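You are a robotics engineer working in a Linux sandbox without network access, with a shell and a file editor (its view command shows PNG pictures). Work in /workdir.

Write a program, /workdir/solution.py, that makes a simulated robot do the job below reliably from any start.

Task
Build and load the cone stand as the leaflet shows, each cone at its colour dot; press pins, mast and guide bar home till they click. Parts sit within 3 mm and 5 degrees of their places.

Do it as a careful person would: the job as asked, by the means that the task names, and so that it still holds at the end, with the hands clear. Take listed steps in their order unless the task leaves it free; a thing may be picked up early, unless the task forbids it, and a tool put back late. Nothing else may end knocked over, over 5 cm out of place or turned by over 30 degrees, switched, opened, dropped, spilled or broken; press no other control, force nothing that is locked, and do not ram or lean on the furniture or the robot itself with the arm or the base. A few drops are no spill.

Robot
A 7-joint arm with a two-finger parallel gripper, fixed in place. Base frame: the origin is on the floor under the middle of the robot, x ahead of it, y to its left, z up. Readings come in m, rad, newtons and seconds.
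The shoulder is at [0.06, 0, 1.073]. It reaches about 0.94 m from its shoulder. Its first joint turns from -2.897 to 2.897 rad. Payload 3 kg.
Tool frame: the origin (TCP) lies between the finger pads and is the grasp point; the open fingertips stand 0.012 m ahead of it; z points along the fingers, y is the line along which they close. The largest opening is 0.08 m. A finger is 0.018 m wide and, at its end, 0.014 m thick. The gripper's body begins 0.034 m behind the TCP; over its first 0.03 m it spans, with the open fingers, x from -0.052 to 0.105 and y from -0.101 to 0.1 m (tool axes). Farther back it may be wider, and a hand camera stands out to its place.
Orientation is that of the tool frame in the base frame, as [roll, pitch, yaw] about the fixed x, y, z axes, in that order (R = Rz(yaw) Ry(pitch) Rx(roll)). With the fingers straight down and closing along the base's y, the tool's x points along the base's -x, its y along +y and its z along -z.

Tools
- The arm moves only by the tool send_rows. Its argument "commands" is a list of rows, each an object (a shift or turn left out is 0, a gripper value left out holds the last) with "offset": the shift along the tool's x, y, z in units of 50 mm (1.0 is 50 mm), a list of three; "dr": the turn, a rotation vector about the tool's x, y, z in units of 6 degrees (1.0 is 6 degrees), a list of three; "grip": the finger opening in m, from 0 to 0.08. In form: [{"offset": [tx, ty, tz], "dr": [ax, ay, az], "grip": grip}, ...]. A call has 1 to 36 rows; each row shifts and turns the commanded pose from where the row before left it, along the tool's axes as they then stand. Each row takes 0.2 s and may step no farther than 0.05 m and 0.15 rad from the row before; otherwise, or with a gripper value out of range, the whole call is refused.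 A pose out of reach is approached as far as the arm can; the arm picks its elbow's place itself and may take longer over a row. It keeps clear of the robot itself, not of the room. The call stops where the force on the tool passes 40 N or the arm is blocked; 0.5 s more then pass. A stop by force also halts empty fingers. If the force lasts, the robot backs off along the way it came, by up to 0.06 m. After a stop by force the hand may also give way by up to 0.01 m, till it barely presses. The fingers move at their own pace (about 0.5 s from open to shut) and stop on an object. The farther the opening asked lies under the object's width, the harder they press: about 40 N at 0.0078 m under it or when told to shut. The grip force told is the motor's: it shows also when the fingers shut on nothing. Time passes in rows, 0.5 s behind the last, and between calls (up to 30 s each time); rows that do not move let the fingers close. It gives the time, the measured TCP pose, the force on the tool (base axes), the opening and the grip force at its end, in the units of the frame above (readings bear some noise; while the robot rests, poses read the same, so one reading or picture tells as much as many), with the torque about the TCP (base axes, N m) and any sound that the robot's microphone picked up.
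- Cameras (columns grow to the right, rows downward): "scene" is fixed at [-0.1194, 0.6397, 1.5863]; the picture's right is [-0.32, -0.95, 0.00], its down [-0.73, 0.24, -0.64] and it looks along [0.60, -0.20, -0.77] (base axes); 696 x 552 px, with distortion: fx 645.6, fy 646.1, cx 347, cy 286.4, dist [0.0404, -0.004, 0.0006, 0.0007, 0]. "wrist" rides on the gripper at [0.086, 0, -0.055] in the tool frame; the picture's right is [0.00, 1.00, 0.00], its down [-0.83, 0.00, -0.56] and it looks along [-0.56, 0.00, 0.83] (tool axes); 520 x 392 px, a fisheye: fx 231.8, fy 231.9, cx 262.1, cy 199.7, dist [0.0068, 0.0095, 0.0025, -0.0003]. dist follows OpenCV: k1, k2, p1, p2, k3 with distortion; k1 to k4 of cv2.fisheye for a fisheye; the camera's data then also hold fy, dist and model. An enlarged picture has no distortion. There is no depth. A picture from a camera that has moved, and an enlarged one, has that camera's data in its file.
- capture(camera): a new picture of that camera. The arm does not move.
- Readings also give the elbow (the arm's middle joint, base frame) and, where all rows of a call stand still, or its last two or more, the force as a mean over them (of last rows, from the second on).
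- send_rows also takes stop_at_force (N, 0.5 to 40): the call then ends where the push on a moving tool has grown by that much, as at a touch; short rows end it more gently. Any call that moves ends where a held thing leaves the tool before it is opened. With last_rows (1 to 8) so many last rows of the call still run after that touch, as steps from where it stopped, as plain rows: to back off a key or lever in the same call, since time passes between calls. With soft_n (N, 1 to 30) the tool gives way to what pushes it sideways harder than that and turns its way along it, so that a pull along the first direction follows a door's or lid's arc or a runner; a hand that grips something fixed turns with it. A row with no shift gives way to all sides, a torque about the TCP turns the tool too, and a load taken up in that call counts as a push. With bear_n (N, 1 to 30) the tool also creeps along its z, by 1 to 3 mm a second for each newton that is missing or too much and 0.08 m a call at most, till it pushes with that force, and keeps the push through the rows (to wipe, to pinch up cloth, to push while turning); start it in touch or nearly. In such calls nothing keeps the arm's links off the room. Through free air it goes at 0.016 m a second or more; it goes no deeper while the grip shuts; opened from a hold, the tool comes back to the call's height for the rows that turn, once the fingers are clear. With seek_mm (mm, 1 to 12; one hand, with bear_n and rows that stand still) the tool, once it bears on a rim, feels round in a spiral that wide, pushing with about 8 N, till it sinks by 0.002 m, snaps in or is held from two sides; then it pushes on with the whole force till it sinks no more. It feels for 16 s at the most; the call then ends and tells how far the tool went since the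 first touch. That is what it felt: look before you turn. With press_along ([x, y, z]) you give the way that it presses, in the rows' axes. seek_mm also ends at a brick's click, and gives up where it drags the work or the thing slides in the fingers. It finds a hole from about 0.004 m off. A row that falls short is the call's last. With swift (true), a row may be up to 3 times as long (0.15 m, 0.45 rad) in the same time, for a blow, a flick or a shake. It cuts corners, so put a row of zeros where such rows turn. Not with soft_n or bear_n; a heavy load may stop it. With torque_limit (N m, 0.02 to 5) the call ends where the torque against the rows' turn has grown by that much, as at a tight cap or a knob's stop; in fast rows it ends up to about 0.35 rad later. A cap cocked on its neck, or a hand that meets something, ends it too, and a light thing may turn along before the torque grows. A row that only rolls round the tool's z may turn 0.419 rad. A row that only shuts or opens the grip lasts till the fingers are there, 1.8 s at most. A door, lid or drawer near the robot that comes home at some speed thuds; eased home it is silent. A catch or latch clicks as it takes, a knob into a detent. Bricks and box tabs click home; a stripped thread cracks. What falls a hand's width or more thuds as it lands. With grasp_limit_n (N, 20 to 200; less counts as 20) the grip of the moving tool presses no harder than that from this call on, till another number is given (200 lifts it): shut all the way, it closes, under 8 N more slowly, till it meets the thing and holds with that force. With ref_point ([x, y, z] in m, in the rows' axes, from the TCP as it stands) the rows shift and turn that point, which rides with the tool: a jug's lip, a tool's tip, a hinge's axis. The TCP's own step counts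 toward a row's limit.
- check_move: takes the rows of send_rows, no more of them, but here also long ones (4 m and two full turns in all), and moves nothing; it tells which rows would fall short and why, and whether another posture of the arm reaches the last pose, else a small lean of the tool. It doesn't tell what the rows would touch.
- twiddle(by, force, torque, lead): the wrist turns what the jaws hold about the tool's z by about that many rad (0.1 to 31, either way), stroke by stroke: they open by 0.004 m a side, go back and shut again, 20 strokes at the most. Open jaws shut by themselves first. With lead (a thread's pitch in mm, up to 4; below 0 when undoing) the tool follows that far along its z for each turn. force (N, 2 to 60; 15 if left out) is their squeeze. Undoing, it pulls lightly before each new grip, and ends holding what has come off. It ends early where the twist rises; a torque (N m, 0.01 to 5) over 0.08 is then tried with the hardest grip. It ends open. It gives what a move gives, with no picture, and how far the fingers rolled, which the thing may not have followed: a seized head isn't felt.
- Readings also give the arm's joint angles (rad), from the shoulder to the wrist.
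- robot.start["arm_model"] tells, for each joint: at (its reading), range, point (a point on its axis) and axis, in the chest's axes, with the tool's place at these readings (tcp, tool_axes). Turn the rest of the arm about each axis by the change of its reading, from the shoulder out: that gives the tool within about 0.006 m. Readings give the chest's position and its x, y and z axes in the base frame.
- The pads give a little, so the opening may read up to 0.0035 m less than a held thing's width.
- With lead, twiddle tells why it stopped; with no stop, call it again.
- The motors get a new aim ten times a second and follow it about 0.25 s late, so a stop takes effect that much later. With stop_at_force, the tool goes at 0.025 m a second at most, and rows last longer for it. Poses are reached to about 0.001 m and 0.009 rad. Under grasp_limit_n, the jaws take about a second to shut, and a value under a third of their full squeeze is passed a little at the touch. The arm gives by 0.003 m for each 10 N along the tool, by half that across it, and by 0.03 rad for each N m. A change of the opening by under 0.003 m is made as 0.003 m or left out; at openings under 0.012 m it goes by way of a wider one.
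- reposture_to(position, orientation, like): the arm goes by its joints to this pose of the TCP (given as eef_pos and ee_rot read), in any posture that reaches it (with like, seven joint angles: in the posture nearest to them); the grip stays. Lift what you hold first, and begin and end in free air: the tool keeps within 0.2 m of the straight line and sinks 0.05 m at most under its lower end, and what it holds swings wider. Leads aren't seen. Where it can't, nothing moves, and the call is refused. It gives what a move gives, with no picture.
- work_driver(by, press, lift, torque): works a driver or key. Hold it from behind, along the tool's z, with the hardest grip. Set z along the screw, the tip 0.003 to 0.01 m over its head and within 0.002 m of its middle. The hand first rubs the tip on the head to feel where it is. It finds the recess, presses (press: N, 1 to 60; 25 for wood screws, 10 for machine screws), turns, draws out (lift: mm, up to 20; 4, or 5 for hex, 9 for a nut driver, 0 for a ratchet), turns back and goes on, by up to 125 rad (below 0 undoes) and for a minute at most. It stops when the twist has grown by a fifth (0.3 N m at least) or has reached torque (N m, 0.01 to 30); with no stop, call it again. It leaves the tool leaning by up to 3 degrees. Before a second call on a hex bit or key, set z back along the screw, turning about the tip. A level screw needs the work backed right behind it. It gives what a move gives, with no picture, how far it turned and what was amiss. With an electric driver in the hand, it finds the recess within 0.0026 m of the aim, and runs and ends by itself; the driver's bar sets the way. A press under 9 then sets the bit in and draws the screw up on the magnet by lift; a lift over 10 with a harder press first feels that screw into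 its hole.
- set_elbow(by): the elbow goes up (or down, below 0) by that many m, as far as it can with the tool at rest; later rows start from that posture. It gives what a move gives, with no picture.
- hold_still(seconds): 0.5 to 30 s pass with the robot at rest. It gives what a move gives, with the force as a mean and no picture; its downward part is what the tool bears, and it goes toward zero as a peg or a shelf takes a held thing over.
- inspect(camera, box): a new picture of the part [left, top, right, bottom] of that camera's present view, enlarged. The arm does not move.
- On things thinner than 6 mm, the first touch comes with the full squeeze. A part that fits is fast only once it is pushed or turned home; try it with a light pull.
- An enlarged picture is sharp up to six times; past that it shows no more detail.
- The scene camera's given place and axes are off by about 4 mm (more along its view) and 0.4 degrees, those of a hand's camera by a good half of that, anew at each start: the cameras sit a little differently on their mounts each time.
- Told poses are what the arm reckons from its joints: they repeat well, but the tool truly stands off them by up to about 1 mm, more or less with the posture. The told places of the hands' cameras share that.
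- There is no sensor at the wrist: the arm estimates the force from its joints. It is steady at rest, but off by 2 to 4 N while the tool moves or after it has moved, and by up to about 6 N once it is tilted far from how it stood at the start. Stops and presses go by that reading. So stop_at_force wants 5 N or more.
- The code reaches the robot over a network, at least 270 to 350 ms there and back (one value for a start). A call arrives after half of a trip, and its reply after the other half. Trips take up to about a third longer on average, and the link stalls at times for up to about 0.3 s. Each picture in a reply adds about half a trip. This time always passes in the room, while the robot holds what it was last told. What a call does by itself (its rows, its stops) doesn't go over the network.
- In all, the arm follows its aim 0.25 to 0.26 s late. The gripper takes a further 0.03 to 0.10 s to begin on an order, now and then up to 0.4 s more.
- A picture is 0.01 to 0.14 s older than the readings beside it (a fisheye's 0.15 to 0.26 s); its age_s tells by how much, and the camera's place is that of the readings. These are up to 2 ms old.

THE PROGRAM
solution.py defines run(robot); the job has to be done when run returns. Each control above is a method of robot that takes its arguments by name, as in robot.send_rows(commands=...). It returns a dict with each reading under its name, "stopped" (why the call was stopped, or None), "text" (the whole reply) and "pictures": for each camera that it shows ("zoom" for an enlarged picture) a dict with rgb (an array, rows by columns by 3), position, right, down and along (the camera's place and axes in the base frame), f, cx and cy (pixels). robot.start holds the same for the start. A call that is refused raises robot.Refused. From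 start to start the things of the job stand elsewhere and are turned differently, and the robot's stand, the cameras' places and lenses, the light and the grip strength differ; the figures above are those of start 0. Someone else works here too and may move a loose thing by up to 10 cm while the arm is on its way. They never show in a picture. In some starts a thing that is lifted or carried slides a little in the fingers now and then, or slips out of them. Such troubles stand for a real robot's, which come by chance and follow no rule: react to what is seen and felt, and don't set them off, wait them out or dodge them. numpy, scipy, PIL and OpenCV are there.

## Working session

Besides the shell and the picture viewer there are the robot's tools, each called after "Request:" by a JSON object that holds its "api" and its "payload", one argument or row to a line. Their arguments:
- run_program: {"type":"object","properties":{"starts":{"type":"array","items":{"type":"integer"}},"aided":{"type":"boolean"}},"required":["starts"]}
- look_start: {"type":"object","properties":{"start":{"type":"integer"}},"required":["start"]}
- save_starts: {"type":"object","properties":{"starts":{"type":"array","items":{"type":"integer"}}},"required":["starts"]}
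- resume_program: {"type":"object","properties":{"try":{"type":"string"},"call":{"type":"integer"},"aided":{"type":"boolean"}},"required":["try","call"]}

Start 0 reads:
time_s: 0.0
eef_pos: [0.4839, 0.0377, 1.0297]
ee_rot: [3.141, 0.0, 3.141]
ft_force: [0.0, 0.0, 0.0]
torque: [0.0, 0.0, 0.0]
gripper_width: 0.0802
gripper_force: 0.0
joint angles: [0.075, -0.318, 0.014, 2.525, 0.005, 0.934, 0.084]
elbow: [0.04, 0.0001, 1.3991]
chest position: [-0.0, -0.0001, 1.0729]
chest axes: [[1.0, 0.0002, 0.0], [-0.0002, 1.0, 0.0], [0.0, 0.0, 1.0]]
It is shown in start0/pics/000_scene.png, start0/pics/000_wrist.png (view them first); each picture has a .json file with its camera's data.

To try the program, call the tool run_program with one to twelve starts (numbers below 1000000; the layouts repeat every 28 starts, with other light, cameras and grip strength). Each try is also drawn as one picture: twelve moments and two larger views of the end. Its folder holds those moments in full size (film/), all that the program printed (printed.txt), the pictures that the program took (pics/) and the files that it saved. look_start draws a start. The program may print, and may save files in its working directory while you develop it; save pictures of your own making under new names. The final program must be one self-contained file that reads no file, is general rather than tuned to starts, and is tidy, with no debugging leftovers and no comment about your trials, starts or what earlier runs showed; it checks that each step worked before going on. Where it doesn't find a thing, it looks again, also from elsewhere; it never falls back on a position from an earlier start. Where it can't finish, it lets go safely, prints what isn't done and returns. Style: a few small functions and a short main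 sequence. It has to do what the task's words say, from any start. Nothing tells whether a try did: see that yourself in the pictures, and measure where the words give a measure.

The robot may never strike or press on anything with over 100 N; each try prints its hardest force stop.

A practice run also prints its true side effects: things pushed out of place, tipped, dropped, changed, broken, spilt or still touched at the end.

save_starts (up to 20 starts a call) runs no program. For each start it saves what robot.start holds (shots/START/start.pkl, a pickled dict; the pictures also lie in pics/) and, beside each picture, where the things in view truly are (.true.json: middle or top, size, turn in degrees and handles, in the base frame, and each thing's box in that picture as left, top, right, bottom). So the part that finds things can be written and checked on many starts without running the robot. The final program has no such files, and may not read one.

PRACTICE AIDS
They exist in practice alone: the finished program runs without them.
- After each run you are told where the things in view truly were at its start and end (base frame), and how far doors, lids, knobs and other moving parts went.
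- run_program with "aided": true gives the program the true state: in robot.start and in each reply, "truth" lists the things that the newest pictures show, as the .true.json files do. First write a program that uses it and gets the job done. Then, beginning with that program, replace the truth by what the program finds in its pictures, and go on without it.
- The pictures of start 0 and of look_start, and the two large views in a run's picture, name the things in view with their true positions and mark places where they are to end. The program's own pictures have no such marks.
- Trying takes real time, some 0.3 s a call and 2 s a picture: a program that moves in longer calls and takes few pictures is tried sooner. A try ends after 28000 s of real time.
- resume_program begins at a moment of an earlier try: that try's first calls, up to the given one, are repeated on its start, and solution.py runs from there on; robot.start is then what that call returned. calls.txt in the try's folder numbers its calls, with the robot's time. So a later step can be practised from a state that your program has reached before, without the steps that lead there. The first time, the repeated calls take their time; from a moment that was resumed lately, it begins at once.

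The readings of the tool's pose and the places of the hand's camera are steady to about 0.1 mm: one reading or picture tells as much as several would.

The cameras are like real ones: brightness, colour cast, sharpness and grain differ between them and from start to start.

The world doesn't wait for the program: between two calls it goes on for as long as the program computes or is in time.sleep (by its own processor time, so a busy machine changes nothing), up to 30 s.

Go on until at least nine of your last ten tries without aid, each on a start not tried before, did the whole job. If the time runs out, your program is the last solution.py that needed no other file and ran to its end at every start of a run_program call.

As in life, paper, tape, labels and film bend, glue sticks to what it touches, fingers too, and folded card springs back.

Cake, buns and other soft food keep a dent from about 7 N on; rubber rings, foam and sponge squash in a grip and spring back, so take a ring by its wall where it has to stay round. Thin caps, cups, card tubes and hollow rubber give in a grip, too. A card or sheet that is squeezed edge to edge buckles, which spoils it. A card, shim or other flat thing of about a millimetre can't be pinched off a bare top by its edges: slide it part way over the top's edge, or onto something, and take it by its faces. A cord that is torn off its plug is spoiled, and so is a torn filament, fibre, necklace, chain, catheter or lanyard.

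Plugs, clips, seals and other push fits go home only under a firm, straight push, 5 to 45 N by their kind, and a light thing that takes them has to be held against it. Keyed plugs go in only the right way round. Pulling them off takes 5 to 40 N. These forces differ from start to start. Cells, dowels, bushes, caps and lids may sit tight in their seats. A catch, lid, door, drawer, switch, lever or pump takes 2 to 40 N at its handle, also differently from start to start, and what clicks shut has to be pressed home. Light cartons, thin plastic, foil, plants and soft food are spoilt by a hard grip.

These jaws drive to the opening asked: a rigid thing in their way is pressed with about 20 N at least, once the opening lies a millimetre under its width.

```bash
cd /workdir; ls -laR . | head -50; cat start0/pics/*.json; nproc; free -g; python3 -c "import numpy, scipy, cv2, PIL; print(numpy.__version__, scipy.__version__, cv2.__version__, PIL.__version__)"
```

```text
.:
total 16
drwxr-xr-x  4 agent agent 4096 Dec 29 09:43 .
drwxr-xr-x 22 root  root  4096 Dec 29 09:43 ..
drwxr-xr-x  2 agent agent 4096 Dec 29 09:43 pics
drwxr-xr-x  3 agent agent 4096 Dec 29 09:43 start0

./pics:
total 8
drwxr-xr-x 2 agent agent 4096 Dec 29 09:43 .
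drwxr-xr-x 4 agent agent 4096 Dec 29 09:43 ..

./start0:
total 12
drwxr-xr-x 3 agent agent 4096 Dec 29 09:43 .
drwxr-xr-x 4 agent agent 4096 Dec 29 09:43 ..
drwxr-xr-x 2 agent agent 4096 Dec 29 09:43 pics

./start0/pics:
total 956
drwxr-xr-x 2 agent agent   4096 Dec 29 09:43 .
drwxr-xr-x 3 agent agent   4096 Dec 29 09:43 ..
-rw-r--r-- 1 agent agent    277 Jan  1  1970 000_scene.json
-rw-r--r-- 1 agent agent 631579 Jan  1  1970 000_scene.png
-rw-r--r-- 1 agent agent    268 Jan  1  1970 000_wrist.json
-rw-r--r-- 1 agent agent 326141 Jan  1  1970 000_wrist.png
{"position": [-0.1194, 0.6397, 1.5863], "right": [-0.3157, -0.9489, 0.0], "down": [-0.7319, 0.2435, -0.6365], "along": [0.6039, -0.2009, -0.7713], "f": 645.6, "cx": 347.0, "cy": 286.4, "fy": 646.1, "dist": [0.0404, -0.004, 0.0006, 0.0007, 0], "model": "radial", "age_s": 0.067}{"position": [0.3988, 0.0383, 1.0848], "right": [-0.0, 1.0, -0.0003], "down": [0.8278, 0.0002, 0.561], "along": [0.561, -0.0003, -0.8278], "f": 231.8, "cx": 262.1, "cy": 199.7, "fy": 231.9, "dist": [0.0068, 0.0095, 0.0025, -0.0003], "model": "fisheye", "age_s": 0.228}2
               total        used        free      shared  buff/cache   available
Mem:               3           0           3           0           0           3
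Swap:              0           0           0
2.3.5 1.16.1 4.12.0 12.3.0
```

View /workdir/start0/pics/000_scene.png

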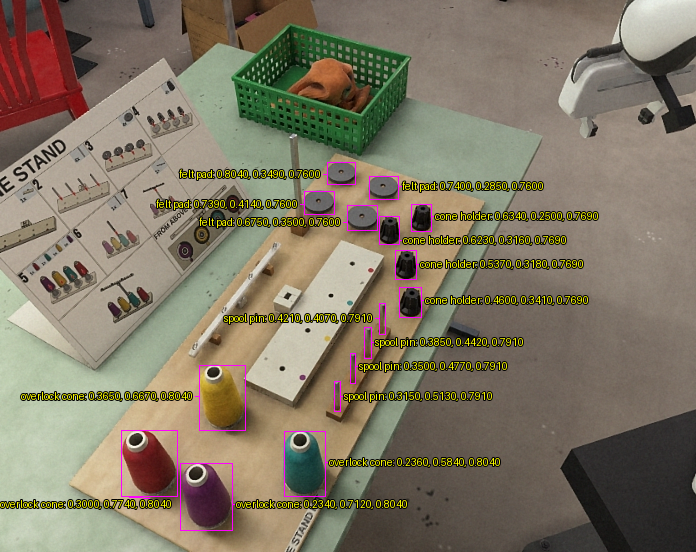

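View /workdir/start0/pics/000_wrist.png

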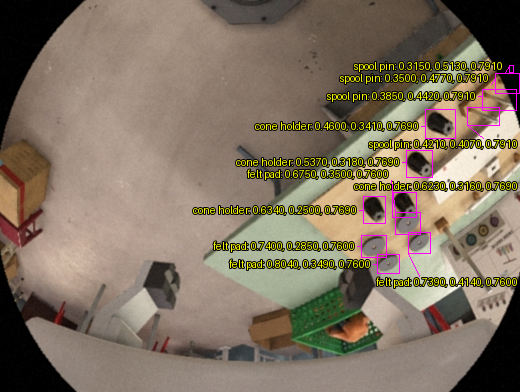

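Request:
{"api": "save_starts", "payload": {
  "starts": [0,1,2,3,4,5,6,7,8,9,10,11,12,13]
}}

```text
shots/0: start.pkl, pics/000_scene.true.json, pics/000_wrist.true.json
shots/1: start.pkl, pics/000_scene.true.json, pics/000_wrist.true.json
shots/2: start.pkl, pics/000_scene.true.json, pics/000_wrist.true.json
shots/3: start.pkl, pics/000_scene.true.json, pics/000_wrist.true.json
shots/4: start.pkl, pics/000_scene.true.json, pics/000_wrist.true.json
shots/5: start.pkl, pics/000_scene.true.json, pics/000_wrist.true.json
shots/6: start.pkl, pics/000_scene.true.json, pics/000_wrist.true.json
shots/7: start.pkl, pics/000_scene.true.json, pics/000_wrist.true.json
shots/8: start.pkl, pics/000_scene.true.json, pics/000_wrist.true.json
shots/9: start.pkl, pics/000_scene.true.json, pics/000_wrist.true.json
shots/10: start.pkl, pics/000_scene.true.json, pics/000_wrist.true.json
shots/11: start.pkl, pics/000_scene.true.json, pics/000_wrist.true.json
shots/12: start.pkl, pics/000_scene.true.json, pics/000_wrist.true.json
shots/13: start.pkl, pics/000_scene.true.json, pics/000_wrist.true.json
```

```bash
cd /workdir; cat > solution.py <<'E'
import numpy as np, cv2
def run(robot):
    s=robot.start
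    for k,v in s.items():
        if k!='pictures': print(k, v)
    for k,v in s['pictures'].items(): print(k,{a:b for a,b in v.items() if a!='rgb'})
    print([m for m in dir(robot) if not m.startswith('_')])
    for box in ([0,50,260,370],[0,130,130,260],[100,60,230,190],[0,230,130,360],[120,160,260,290],[230,230,400,410],[170,120,340,370],[280,150,450,330],[100,350,350,550],[310,290,410,430]):
        r=robot.inspect(camera='scene',box=box)
        print(r['text'])
        print({a:(b if a!='rgb' else b.shape) for a,b in r['pictures']['zoom'].items()})
E
```

```text
(no output)
```

Request:
{"api": "run_program", "payload": {
  "starts": [0],
  "aided": true
}}

```text
start 0: the program ran to its end; ended at 5 s after 10 calls; force stops 0; side effects: none; picture: runs/002_start0/film.png
truly, at the start (base frame, m): felt pad middle [0.739, 0.414, 0.76], turned -45.0 degrees; cone holder middle [0.623, 0.316, 0.769], turned -141.0 degrees; overlock cone middle [0.234, 0.712, 0.804], turned -45.0 degrees; felt pad middle [0.804, 0.349, 0.76], turned -45.0 degrees; cone holder middle [0.537, 0.318, 0.769], turned 0.0 degrees; overlock cone middle [0.365, 0.667, 0.804], turned -132.0 degrees; felt pad middle [0.675, 0.35, 0.76], turned -45.0 degrees; cone holder middle [0.634, 0.25, 0.769], turned -162.0 degrees; overlock cone middle [0.236, 0.584, 0.804], turned 112.0 degrees; felt pad middle [0.74, 0.285, 0.76], turned -45.0 degrees; cone holder middle [0.46, 0.341, 0.769], turned -146.0 degrees; overlock cone middle [0.3, 0.774, 0.804], turned -45.0 degrees; spool pin middle [0.315, 0.513, 0.791], turned -45.0 degrees; spool pin middle [0.35, 0.477, 0.791], turned -45.0 degrees; spool pin middle [0.385, 0.442, 0.791], turned -45.0 degrees; spool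 pin middle [0.421, 0.407, 0.791], turned -45.0 degrees
truly, at the end (base frame, m): felt pad middle [0.739, 0.414, 0.76], turned -45.0 degrees; cone holder middle [0.623, 0.316, 0.769], turned -141.0 degrees; overlock cone middle [0.234, 0.712, 0.804], turned -45.0 degrees; felt pad middle [0.804, 0.349, 0.76], turned -45.0 degrees; cone holder middle [0.537, 0.318, 0.769], turned 0.0 degrees; overlock cone middle [0.365, 0.667, 0.804], turned -132.0 degrees; felt pad middle [0.675, 0.35, 0.76], turned -45.0 degrees; cone holder middle [0.634, 0.25, 0.769], turned -162.0 degrees; overlock cone middle [0.236, 0.584, 0.804], turned 112.0 degrees; felt pad middle [0.74, 0.285, 0.76], turned -45.0 degrees; cone holder middle [0.46, 0.341, 0.769], turned -146.0 degrees; overlock cone middle [0.3, 0.774, 0.804], turned -45.0 degrees; spool pin middle [0.315, 0.513, 0.791], turned -45.0 degrees; spool pin middle [0.35, 0.477, 0.791], turned -45.0 degrees; spool pin middle [0.385, 0.442, 0.791], turned -45.0 degrees; spool pin middle [0.421, 0.407, 0.791], turned -45.0 degrees
y': 660.4, 'age_s': 0.109, 'rgb': (549, 696, 3)}
4.25 times; it has an f, cx and cy of its own
{'position': array([-0.1194,  0.6397,  1.5863]), 'right': array([-0.3157, -0.9489,  0.    ]), 'down': array([-0.7319,  0.2435, -0.6365]), 'along': array([ 0.6039, -0.2009, -0.7713]), 'f': 2744.1, 'cx': 1117.5, 'cy': 956.4, 'age_s': 0.075, 'rgb': (549, 696, 3)}
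4.25 times; it has an f, cx and cy of its own
{'position': array([-0.1194,  0.6397,  1.5863]), 'right': array([-0.3157, -0.9489,  0.    ]), 'down': array([-0.7319,  0.2435, -0.6365]), 'along': array([ 0.6039, -0.2009, -0.7713]), 'f': 2742.3, 'cx': 1536.4, 'cy': 238.4, 'age_s': 0.098, 'rgb': (549, 696, 3)}
4.23 times; it has an f, cx and cy of its own
{'position': array([-0.1194,  0.6397,  1.5863]), 'right': array([-0.3157, -0.9489,  0.    ]), 'down': array([-0.7319,  0.2435, -0.6365]), 'along': array([ 0.6039, -0.2009, -0.7713]), 'f': 2733.6, 'cx': 1010.5, 'cy': 533.9, 'age_s': 0.131, 'rgb': (549, 696, 3)}
3.06 times; it has an f, cx and cy of its own
{'position': array([-0.1194,  0.6397,  1.5863]), 'right': array([-0.3157, -0.9489,  0.    ]), 'down': array([-0.7319,  0.2435, -0.6365]), 'along': array([ 0.6039, -0.2009, -0.7713]), 'f': 1973.9, 'cx': 445.6, 'cy': 172.1, 'age_s': 0.087, 'rgb': (549, 696, 3)}
2.20 times; it has an f, cx and cy of its own
{'position': array([-0.1194,  0.6397,  1.5863]), 'right': array([-0.3157, -0.9489,  0.    ]), 'down': array([-0.7319,  0.2435, -0.6365]), 'along': array([ 0.6039, -0.2009, -0.7713]), 'f': 1421.9, 'cx': 550.0, 'cy': 365.2, 'age_s': 0.12, 'rgb': (549, 696, 3)}
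3.06 times; it has an f, cx and cy of its own
{'position': array([-0.1194,  0.6397,  1.5863]), 'right': array([-0.3157, -0.9489,  0.    ]), 'down': array([-0.7319,  0.2435, -0.6365]), 'along': array([ 0.6039, -0.2009, -0.7713]), 'f': 1973.0, 'cx': 293.1, 'cy': 415.8, 'age_s': 0.096, 'rgb': (549, 696, 3)}
2.77 times; it has an f, cx and cy of its own
{'position': array([-0.1194,  0.6397,  1.5863]), 'right': array([-0.3157, -0.9489,  0.    ]), 'down': array([-0.7319,  0.2435, -0.6365]), 'along': array([ 0.6039, -0.2009, -0.7713]), 'f': 1786.9, 'cx': 683.7, 'cy': -174.8, 'age_s': 0.128, 'rgb': (549, 696, 3)}
3.93 times; it has an f, cx and cy of its own
{'position': array([-0.1194,  0.6397,  1.5863]), 'right': array([-0.3157, -0.9489,  0.    ]), 'down': array([-0.7319,  0.2435, -0.6365]), 'along': array([ 0.6039, -0.2009, -0.7713]), 'f': 2539.7, 'cx': 296.8, 'cy': -14.1, 'age_s': 0.085, 'rgb': (549, 696, 3)}
```

```bash
cd /workdir; ls -R runs/002_start0; head -c 7000 runs/002_start0/printed.txt; cat shots/0/pics/000_scene.true.json | head -c 2500
```

```text
runs/002_start0:
calls.txt
film
film.png
pics
printed.txt
solution.py

runs/002_start0/film:
00_0s.png
01_0s.png
02_0s.png
03_0s.png
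04_0s.png
05_0s.png
06_5s.png
07_5s.png
08_5s.png
09_5s.png
10_5s.png
11_5s.png

runs/002_start0/pics:
000_scene.json
000_scene.png
000_wrist.json
000_wrist.png
001_zoom.json
001_zoom.png
002_zoom.json
002_zoom.png
003_zoom.json
003_zoom.png
004_zoom.json
004_zoom.png
005_zoom.json
005_zoom.png
006_zoom.json
006_zoom.png
007_zoom.json
007_zoom.png
008_zoom.json
008_zoom.png
009_zoom.json
009_zoom.png
010_zoom.json
010_zoom.png
stopped None
text time_s: 0.0
eef_pos: [0.4839, 0.0377, 1.0297]
ee_rot: [3.141, 0.0, 3.141]
ft_force: [0.0, 0.0, 0.0]
torque: [0.0, 0.0, 0.0]
gripper_width: 0.0802
gripper_force: 0.0
joint angles: [0.075, -0.318, 0.014, 2.525, 0.005, 0.934, 0.084]
elbow: [0.04, 0.0001, 1.3991]
chest position: [-0.0, -0.0001, 1.0729]
chest axes: [[1.0, 0.0002, 0.0], [-0.0002, 1.0, 0.0], [0.0, 0.0, 1.0]]
time_s 0.0
eef_pos [0.4839, 0.0377, 1.0297]
ee_rot [3.141, 0.0, 3.141]
ft_force [0.0, 0.0, 0.0]
torque [0.0, 0.0, 0.0]
gripper_width 0.0802
gripper_force 0.0
joint angles [0.075, -0.318, 0.014, 2.525, 0.005, 0.934, 0.084]
elbow [0.04, 0.0001, 1.3991]
chest position [-0.0, -0.0001, 1.0729]
chest axes [[1.0, 0.0002, 0.0], [-0.0002, 1.0, 0.0], [0.0, 0.0, 1.0]]
truth [{'name': 'felt pad', 'centre': [0.739, 0.414, 0.76], 'size': [0.053, 0.056, 0.008], 'yaw': -45.0, 'tilt': 0, 'foot_top_z': [0.756, 0.764]}, {'name': 'cone holder', 'centre': [0.623, 0.316, 0.769], 'size': [0.034, 0.034, 0.04], 'yaw': -141.0, 'tilt': 0, 'foot_top_z': [0.749, 0.789]}, {'name': 'overlock cone', 'centre': [0.234, 0.712, 0.804], 'size': [0.056, 0.053, 0.11], 'yaw': -45.0, 'tilt': 0, 'foot_top_z': [0.749, 0.859]}, {'name': 'felt pad', 'centre': [0.804, 0.349, 0.76], 'size': [0.053, 0.056, 0.008], 'yaw': -45.0, 'tilt': 0, 'foot_top_z': [0.756, 0.764]}, {'name': 'cone holder', 'centre': [0.537, 0.318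, 0.769], 'size': [0.034, 0.034, 0.04], 'yaw': 0.0, 'tilt': 0, 'foot_top_z': [0.749, 0.789]}, {'name': 'overlock cone', 'centre': [0.365, 0.667, 0.804], 'size': [0.056, 0.053, 0.11], 'yaw': -132.0, 'tilt': 0, 'foot_top_z': [0.749, 0.859]}, {'name': 'felt pad', 'centre': [0.675, 0.35, 0.76], 'size': [0.053, 0.056, 0.008], 'yaw': -45.0, 'tilt': 0, 'foot_top_z': [0.756, 0.764]}, {'name': 'cone holder', 'centre': [0.634, 0.25, 0.769], 'size': [0.034, 0.034, 0.04], 'yaw': -162.0, 'tilt': 0, 'foot_top_z': [0.749, 0.789]}, {'name': 'overlock cone', 'centre': [0.236, 0.584, 0.804], 'size': [0.056, 0.053, 0.11], 'yaw': 112.0, 'tilt': 0, 'foot_top_z': [0.749, 0.859]}, {'name': 'felt pad', 'centre': [0.74, 0.285, 0.76], 'size': [0.053, 0.056, 0.008], 'yaw': -45.0, 'tilt': 0, 'foot_top_z': [0.756, 0.764]}, {'name': 'cone holder', 'centre': [0.46, 0.341, 0.769], 'size': [0.034, 0.034, 0.04], 'yaw': -146.0, 'tilt': 0, 'foot_top_z': [0.749, 0.789]}, {'name': 'overlock cone', 'centre': [0.3, 0.774, 0.804], 'size': [0.056, 0.053, 0.11], 'yaw': -45.0, 'tilt': 0, 'foot_top_z': [0.749, 0.859]}, {'name': 'spool pin', 'centre': [0.315, 0.513, 0.791], 'size': [0.008, 0.008, 0.085], 'yaw': -45.0, 'tilt': 0, 'foot_top_z': [0.749, 0.834]}, {'name': 'spool pin', 'centre': [0.35, 0.477, 0.791], 'size': [0.008, 0.008, 0.085], 'yaw': -45.0, 'tilt': 0, 'foot_top_z': [0.749, 0.834]}, {'name': 'spool pin', 'centre': [0.385, 0.442, 0.791], 'size': [0.008, 0.008, 0.085], 'yaw': -45.0, 'tilt': 0, 'foot_top_z': [0.749, 0.834]}, {'name': 'spool pin', 'centre': [0.421, 0.407, 0.791], 'size': [0.008, 0.008, 0.085], 'yaw': -45.0, 'tilt': 0, 'foot_top_z': [0.749, 0.834]}]
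arm_model {'at': [0.07487, -0.31713, 0.01326, 2.52567, 0.00506, 0.93305, 0.0843], 'range': [[-2.86234, 2.86234], [-1.72788, 1.72788], [-2.86234, 2.86234], [0.10472, 3.03687], [-2.86234, 2.86234], [-0.57596, 3.12414], [-3.64774, 2.07694]], 'point': [[0.06, 0.0, 0.0], [0.06, 0.0, 0.0], [-0.0383, -0.0074, 0.3002], [0.0398, -0.0004, 0.326], [0.3961, 0.0302, 0.1636], [0.3961, 0.0302, 0.1636], [0.4838, 0.0376, 0.0566]], 'axis': [[0.0, 0.0, 1.0], [-0.0748, 0.9972, 0.0], [-0.311, -0.0233, 0.9501], [-0.0874, 0.9962, -0.0041], [0.8006, 0.0677, -0.5954], [-0.0843, 0.9964, 0.0], [-0.0001, 0.0, -1.0]], 'slides': [False, False, False, False, False, False, False], 'tcp': [0.4838, 0.0376, -0.0434], 'tool_axes': [[-1.0, -0.0002, 0.0001], [-0.0002, 1.0, 0.0], [-0.0001, 0.0, -1.0]]}
scene {'position': array([-0.1194,  0.6397,  1.5863]), 'right': array([-0.3157, -0.9489,  0.    ]), 'down': array([-0.7319,  0.2435, -0.6365]), 'along': array([ 0.6039, -0.2009, -0.7713]), 'f': 645.6, 'cx': 347.0, 'cy': 286.4, 'fy': 646.1, 'dist': array([ 0.0404, -0.004 ,  0.0006,  0.0007,  0.    ]), 'model': 'radial', 'age_s': 0.067}
wrist {'position': array([0.3988, 0.0383, 1.0848]), 'right': array([-0.e+00,  1.e+00, -3.e-04]), 'down': array([8.278e-01, 2.000e-04, 5.610e-01]), 'along': array([ 5.610e-01, -3.000e-04, -8.278e-01]), 'f': 231.8, 'cx': 262.1, 'cy': 199.7, 'fy': 231.9, 'dist': array([ 0.0068,  0.0095,  0.0025, -0.0003]), 'model': 'fisheye', 'age_s': 0.228}
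['Refused', 'start']
1.72 times; it has an f, cx and cy of its own
{'position': array([-0.1194,  0.6397,  1.5863]), 'right': array([-0.3157, -0.9489,  0.    ]), 'down': array([-0.7319,  0.2435, -0.6365]), 'along': array([ 0.6039, -0.2009, -0.7713]), 'f': 1113.3, 'cx': 625.3, 'cy': 405.1, 'age_s': 0.066, 'rgb': (549, 696, 3)}
4.25 times; it has an f, cx and cy of its own
{'position': array([-0.1194,  0.6397,  1.5863]), 'right': array([-0.3157, -0.9489,  0.    ]), 'down': array([-0.7319,  0.2435, -0.6365]), 'along': array([ 0.6039, -0.2009, -0.7713]), 'f': 2744.1, 'cx': 1536.7, 'cy': 660.4, 'age_s': 0.109, 'rgb': (549, 696, 3)}
4.25 times; it has an f, cx and cy of its own
{'position': array([-0.1194,  0.6397,  1.5863]), 'right': array([-0.3157, -0.9489,  0.    ]), 'down': array([-0.7319,  0.2435, -0.6365]), 'along': array([ 0.6039, -0.2009, -0.7713]), 'f': 2744.1, 'cx': 1117.5, 'cy': 956.4, 'age_s': 0.075, 'rgb': (549, 696, 3)}
4.25 times; it has an f, cx and cy of its own
{'position': array([-0.1194,  0.6397,  1.5863]), 'right': array([-0.3157, -0.9489,  0.    ]), 'down': array([-0.7319,  0.2435, -0.6365]), 'along': array([ 0.6039, -0.2009, -0.7713]), 'f': 2742.3, 'cx': 1536.4, 'cy': 238.4, 'age_s': 0.098, 'rgb': (549, 696, 3)}
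4.23 times; it has an f, cx and cy of its own
{'position': array([-0.1194,  0.6397,  1.5863]), 'right': array([-0.3157, -0.9489,  0.    ]), 'down': array([-0.7319,  0.2435, -0.6365]), 'along': array([ 0.6039, -0.2009, -0.7713]), 'f': 2733.6, 'cx': 1010.5, 'cy': 533.9, 'age_s': 0.131, 'rgb': (549, 696, 3)}
3.06 times; it has an f, cx and cy of its own
{'position': array([-0.1194,  0.6397,  1.5863]), 'right': array([-0.3157, -0.9489,  0.    ]), 'down': array([-0.7319,  0.2435, -0.6365]), 'along': array([ 0.6039, -0.2009, -0.7713]), 'f': 1973.9, 'cx': 445.6, 'cy': 172.1, 'age_s': 0.087, 'rgb': (549, 696, 3)}
2.20 times; it has an f, cx and cy of its own
{'position': array([-0.1194,  0.6397,  1.5863]), 'right': array([-0.3157, -0.9489,  0.    ]), 'down': array([-0.7319,  0.2435, -0.6365]), 'along': array([ 0.6039, -0.2009, -0.7713]), 'f': 1421.9, 'cx': 550.0, 'cy': 365.2, 'age_s': 0.12, 'rgb': (549, 696, 3)}
3.06 times; it has an f, cx and cy of its own
{'position': array([-0.1194,  0.6397,  1.5863]), 'right': array([-0.3157, -0.9489,  0.    ]), 'down': array([-0.7319,  0.2435, -0.6365]), 'along': array([ 0.6039, -0.2009, -0.7713]), 'f': 1973.0, 'cx': 293.1, 'cy': 415.8, 'age_s': 0.096, 'rgb': (549, 696, 3)}
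2.77 times; it has an f, cx and cy of its ow{"time_s": 0.0, "things": [{"name": "felt pad", "centre": [0.739, 0.414, 0.76], "size": [0.053, 0.056, 0.008], "yaw": -45.0, "tilt": 0, "foot_top_z": [0.756, 0.764], "box": [304, 191, 334, 214]}, {"name": "cone holder", "centre": [0.623, 0.316, 0.769], "size": [0.034, 0.034, 0.04], "yaw": -141.0, "tilt": 0, "foot_top_z": [0.749, 0.789], "box": [379, 216, 399, 244]}, {"name": "overlock cone", "centre": [0.234, 0.712, 0.804], "size": [0.056, 0.053, 0.11], "yaw": -45.0, "tilt": 0, "foot_top_z": [0.749, 0.859], "box": [180, 463, 232, 530]}, {"name": "felt pad", "centre": [0.804, 0.349, 0.76], "size": [0.053, 0.056, 0.008], "yaw": -45.0, "tilt": 0, "foot_top_z": [0.756, 0.764], "box": [327, 162, 355, 184]}, {"name": "cone holder", "centre": [0.537, 0.318, 0.769], "size": [0.034, 0.034, 0.04], "yaw": 0.0, "tilt": 0, "foot_top_z": [0.749, 0.789], "box": [395, 250, 416, 279]}, {"name": "overlock cone", "centre": [0.365, 0.667, 0.804], "size": [0.056, 0.053, 0.11], "yaw": -132.0, "tilt": 0, "foot_top_z": [0.749, 0.859], "box": [199, 365, 245, 430]}, {"name": "felt pad", "centre": [0.675, 0.35, 0.76], "size": [0.053, 0.056, 0.008], "yaw": -45.0, "tilt": 0, "foot_top_z": [0.756, 0.764], "box": [347, 205, 377, 230]}, {"name": "cone holder", "centre": [0.634, 0.25, 0.769], "size": [0.034, 0.034, 0.04], "yaw": -162.0, "tilt": 0, "foot_top_z": [0.749, 0.789], "box": [411, 204, 431, 231]}, {"name": "overlock cone", "centre": [0.236, 0.584, 0.804], "size": [0.056, 0.053, 0.11], "yaw": 112.0, "tilt": 0, "foot_top_z": [0.749, 0.859], "box": [284, 431, 325, 496]}, {"name": "felt pad", "centre": [0.74, 0.285, 0.76], "size": [0.053, 0.056, 0.008], "yaw": -45.0, "tilt": 0, "foot_top_z": [0.756, 0.764], "box": [369, 176, 398, 199]}, {"name": "cone holder",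 "centre": [0.46, 0.341, 0.769], "size": [0.034, 0.034, 0.04], "yaw": -146.0, "tilt": 0, "foot_top_z": [0.749, 0.789], "box": [399, 287, 421, 317]}, {"name": "overlock cone", "centre": [0.3, 0.774, 0.804], "size": [0.056, 0.053, 0.11], "yaw": -45.0, "tilt": 0, "foot_top_z": [0.749, 0.859], "box": [121, 430, 177, 496]}, {"name": "spool pin", "centre": [0.315, 0.513, 0.791], "size": [0.008, 0.008, 0.085], "yaw": -45.0, "tilt": 0, "foot_top_z": [0.749, 0.834], "box": [334, 381, 340, 411]}, {"name": "spool pin", "centre": [0.35, 0.477, 0.791], "size": [0.008, 0.008, 0.085], "yaw": -45.0, "tilt": 0, "foot_top_z": [0.749, 0.834], "box": [350, 353, 355, 383]}, {"name": "spool pin", "centre": [0.385, 0.442, 0.791], "size": [0.008, 0.008
```

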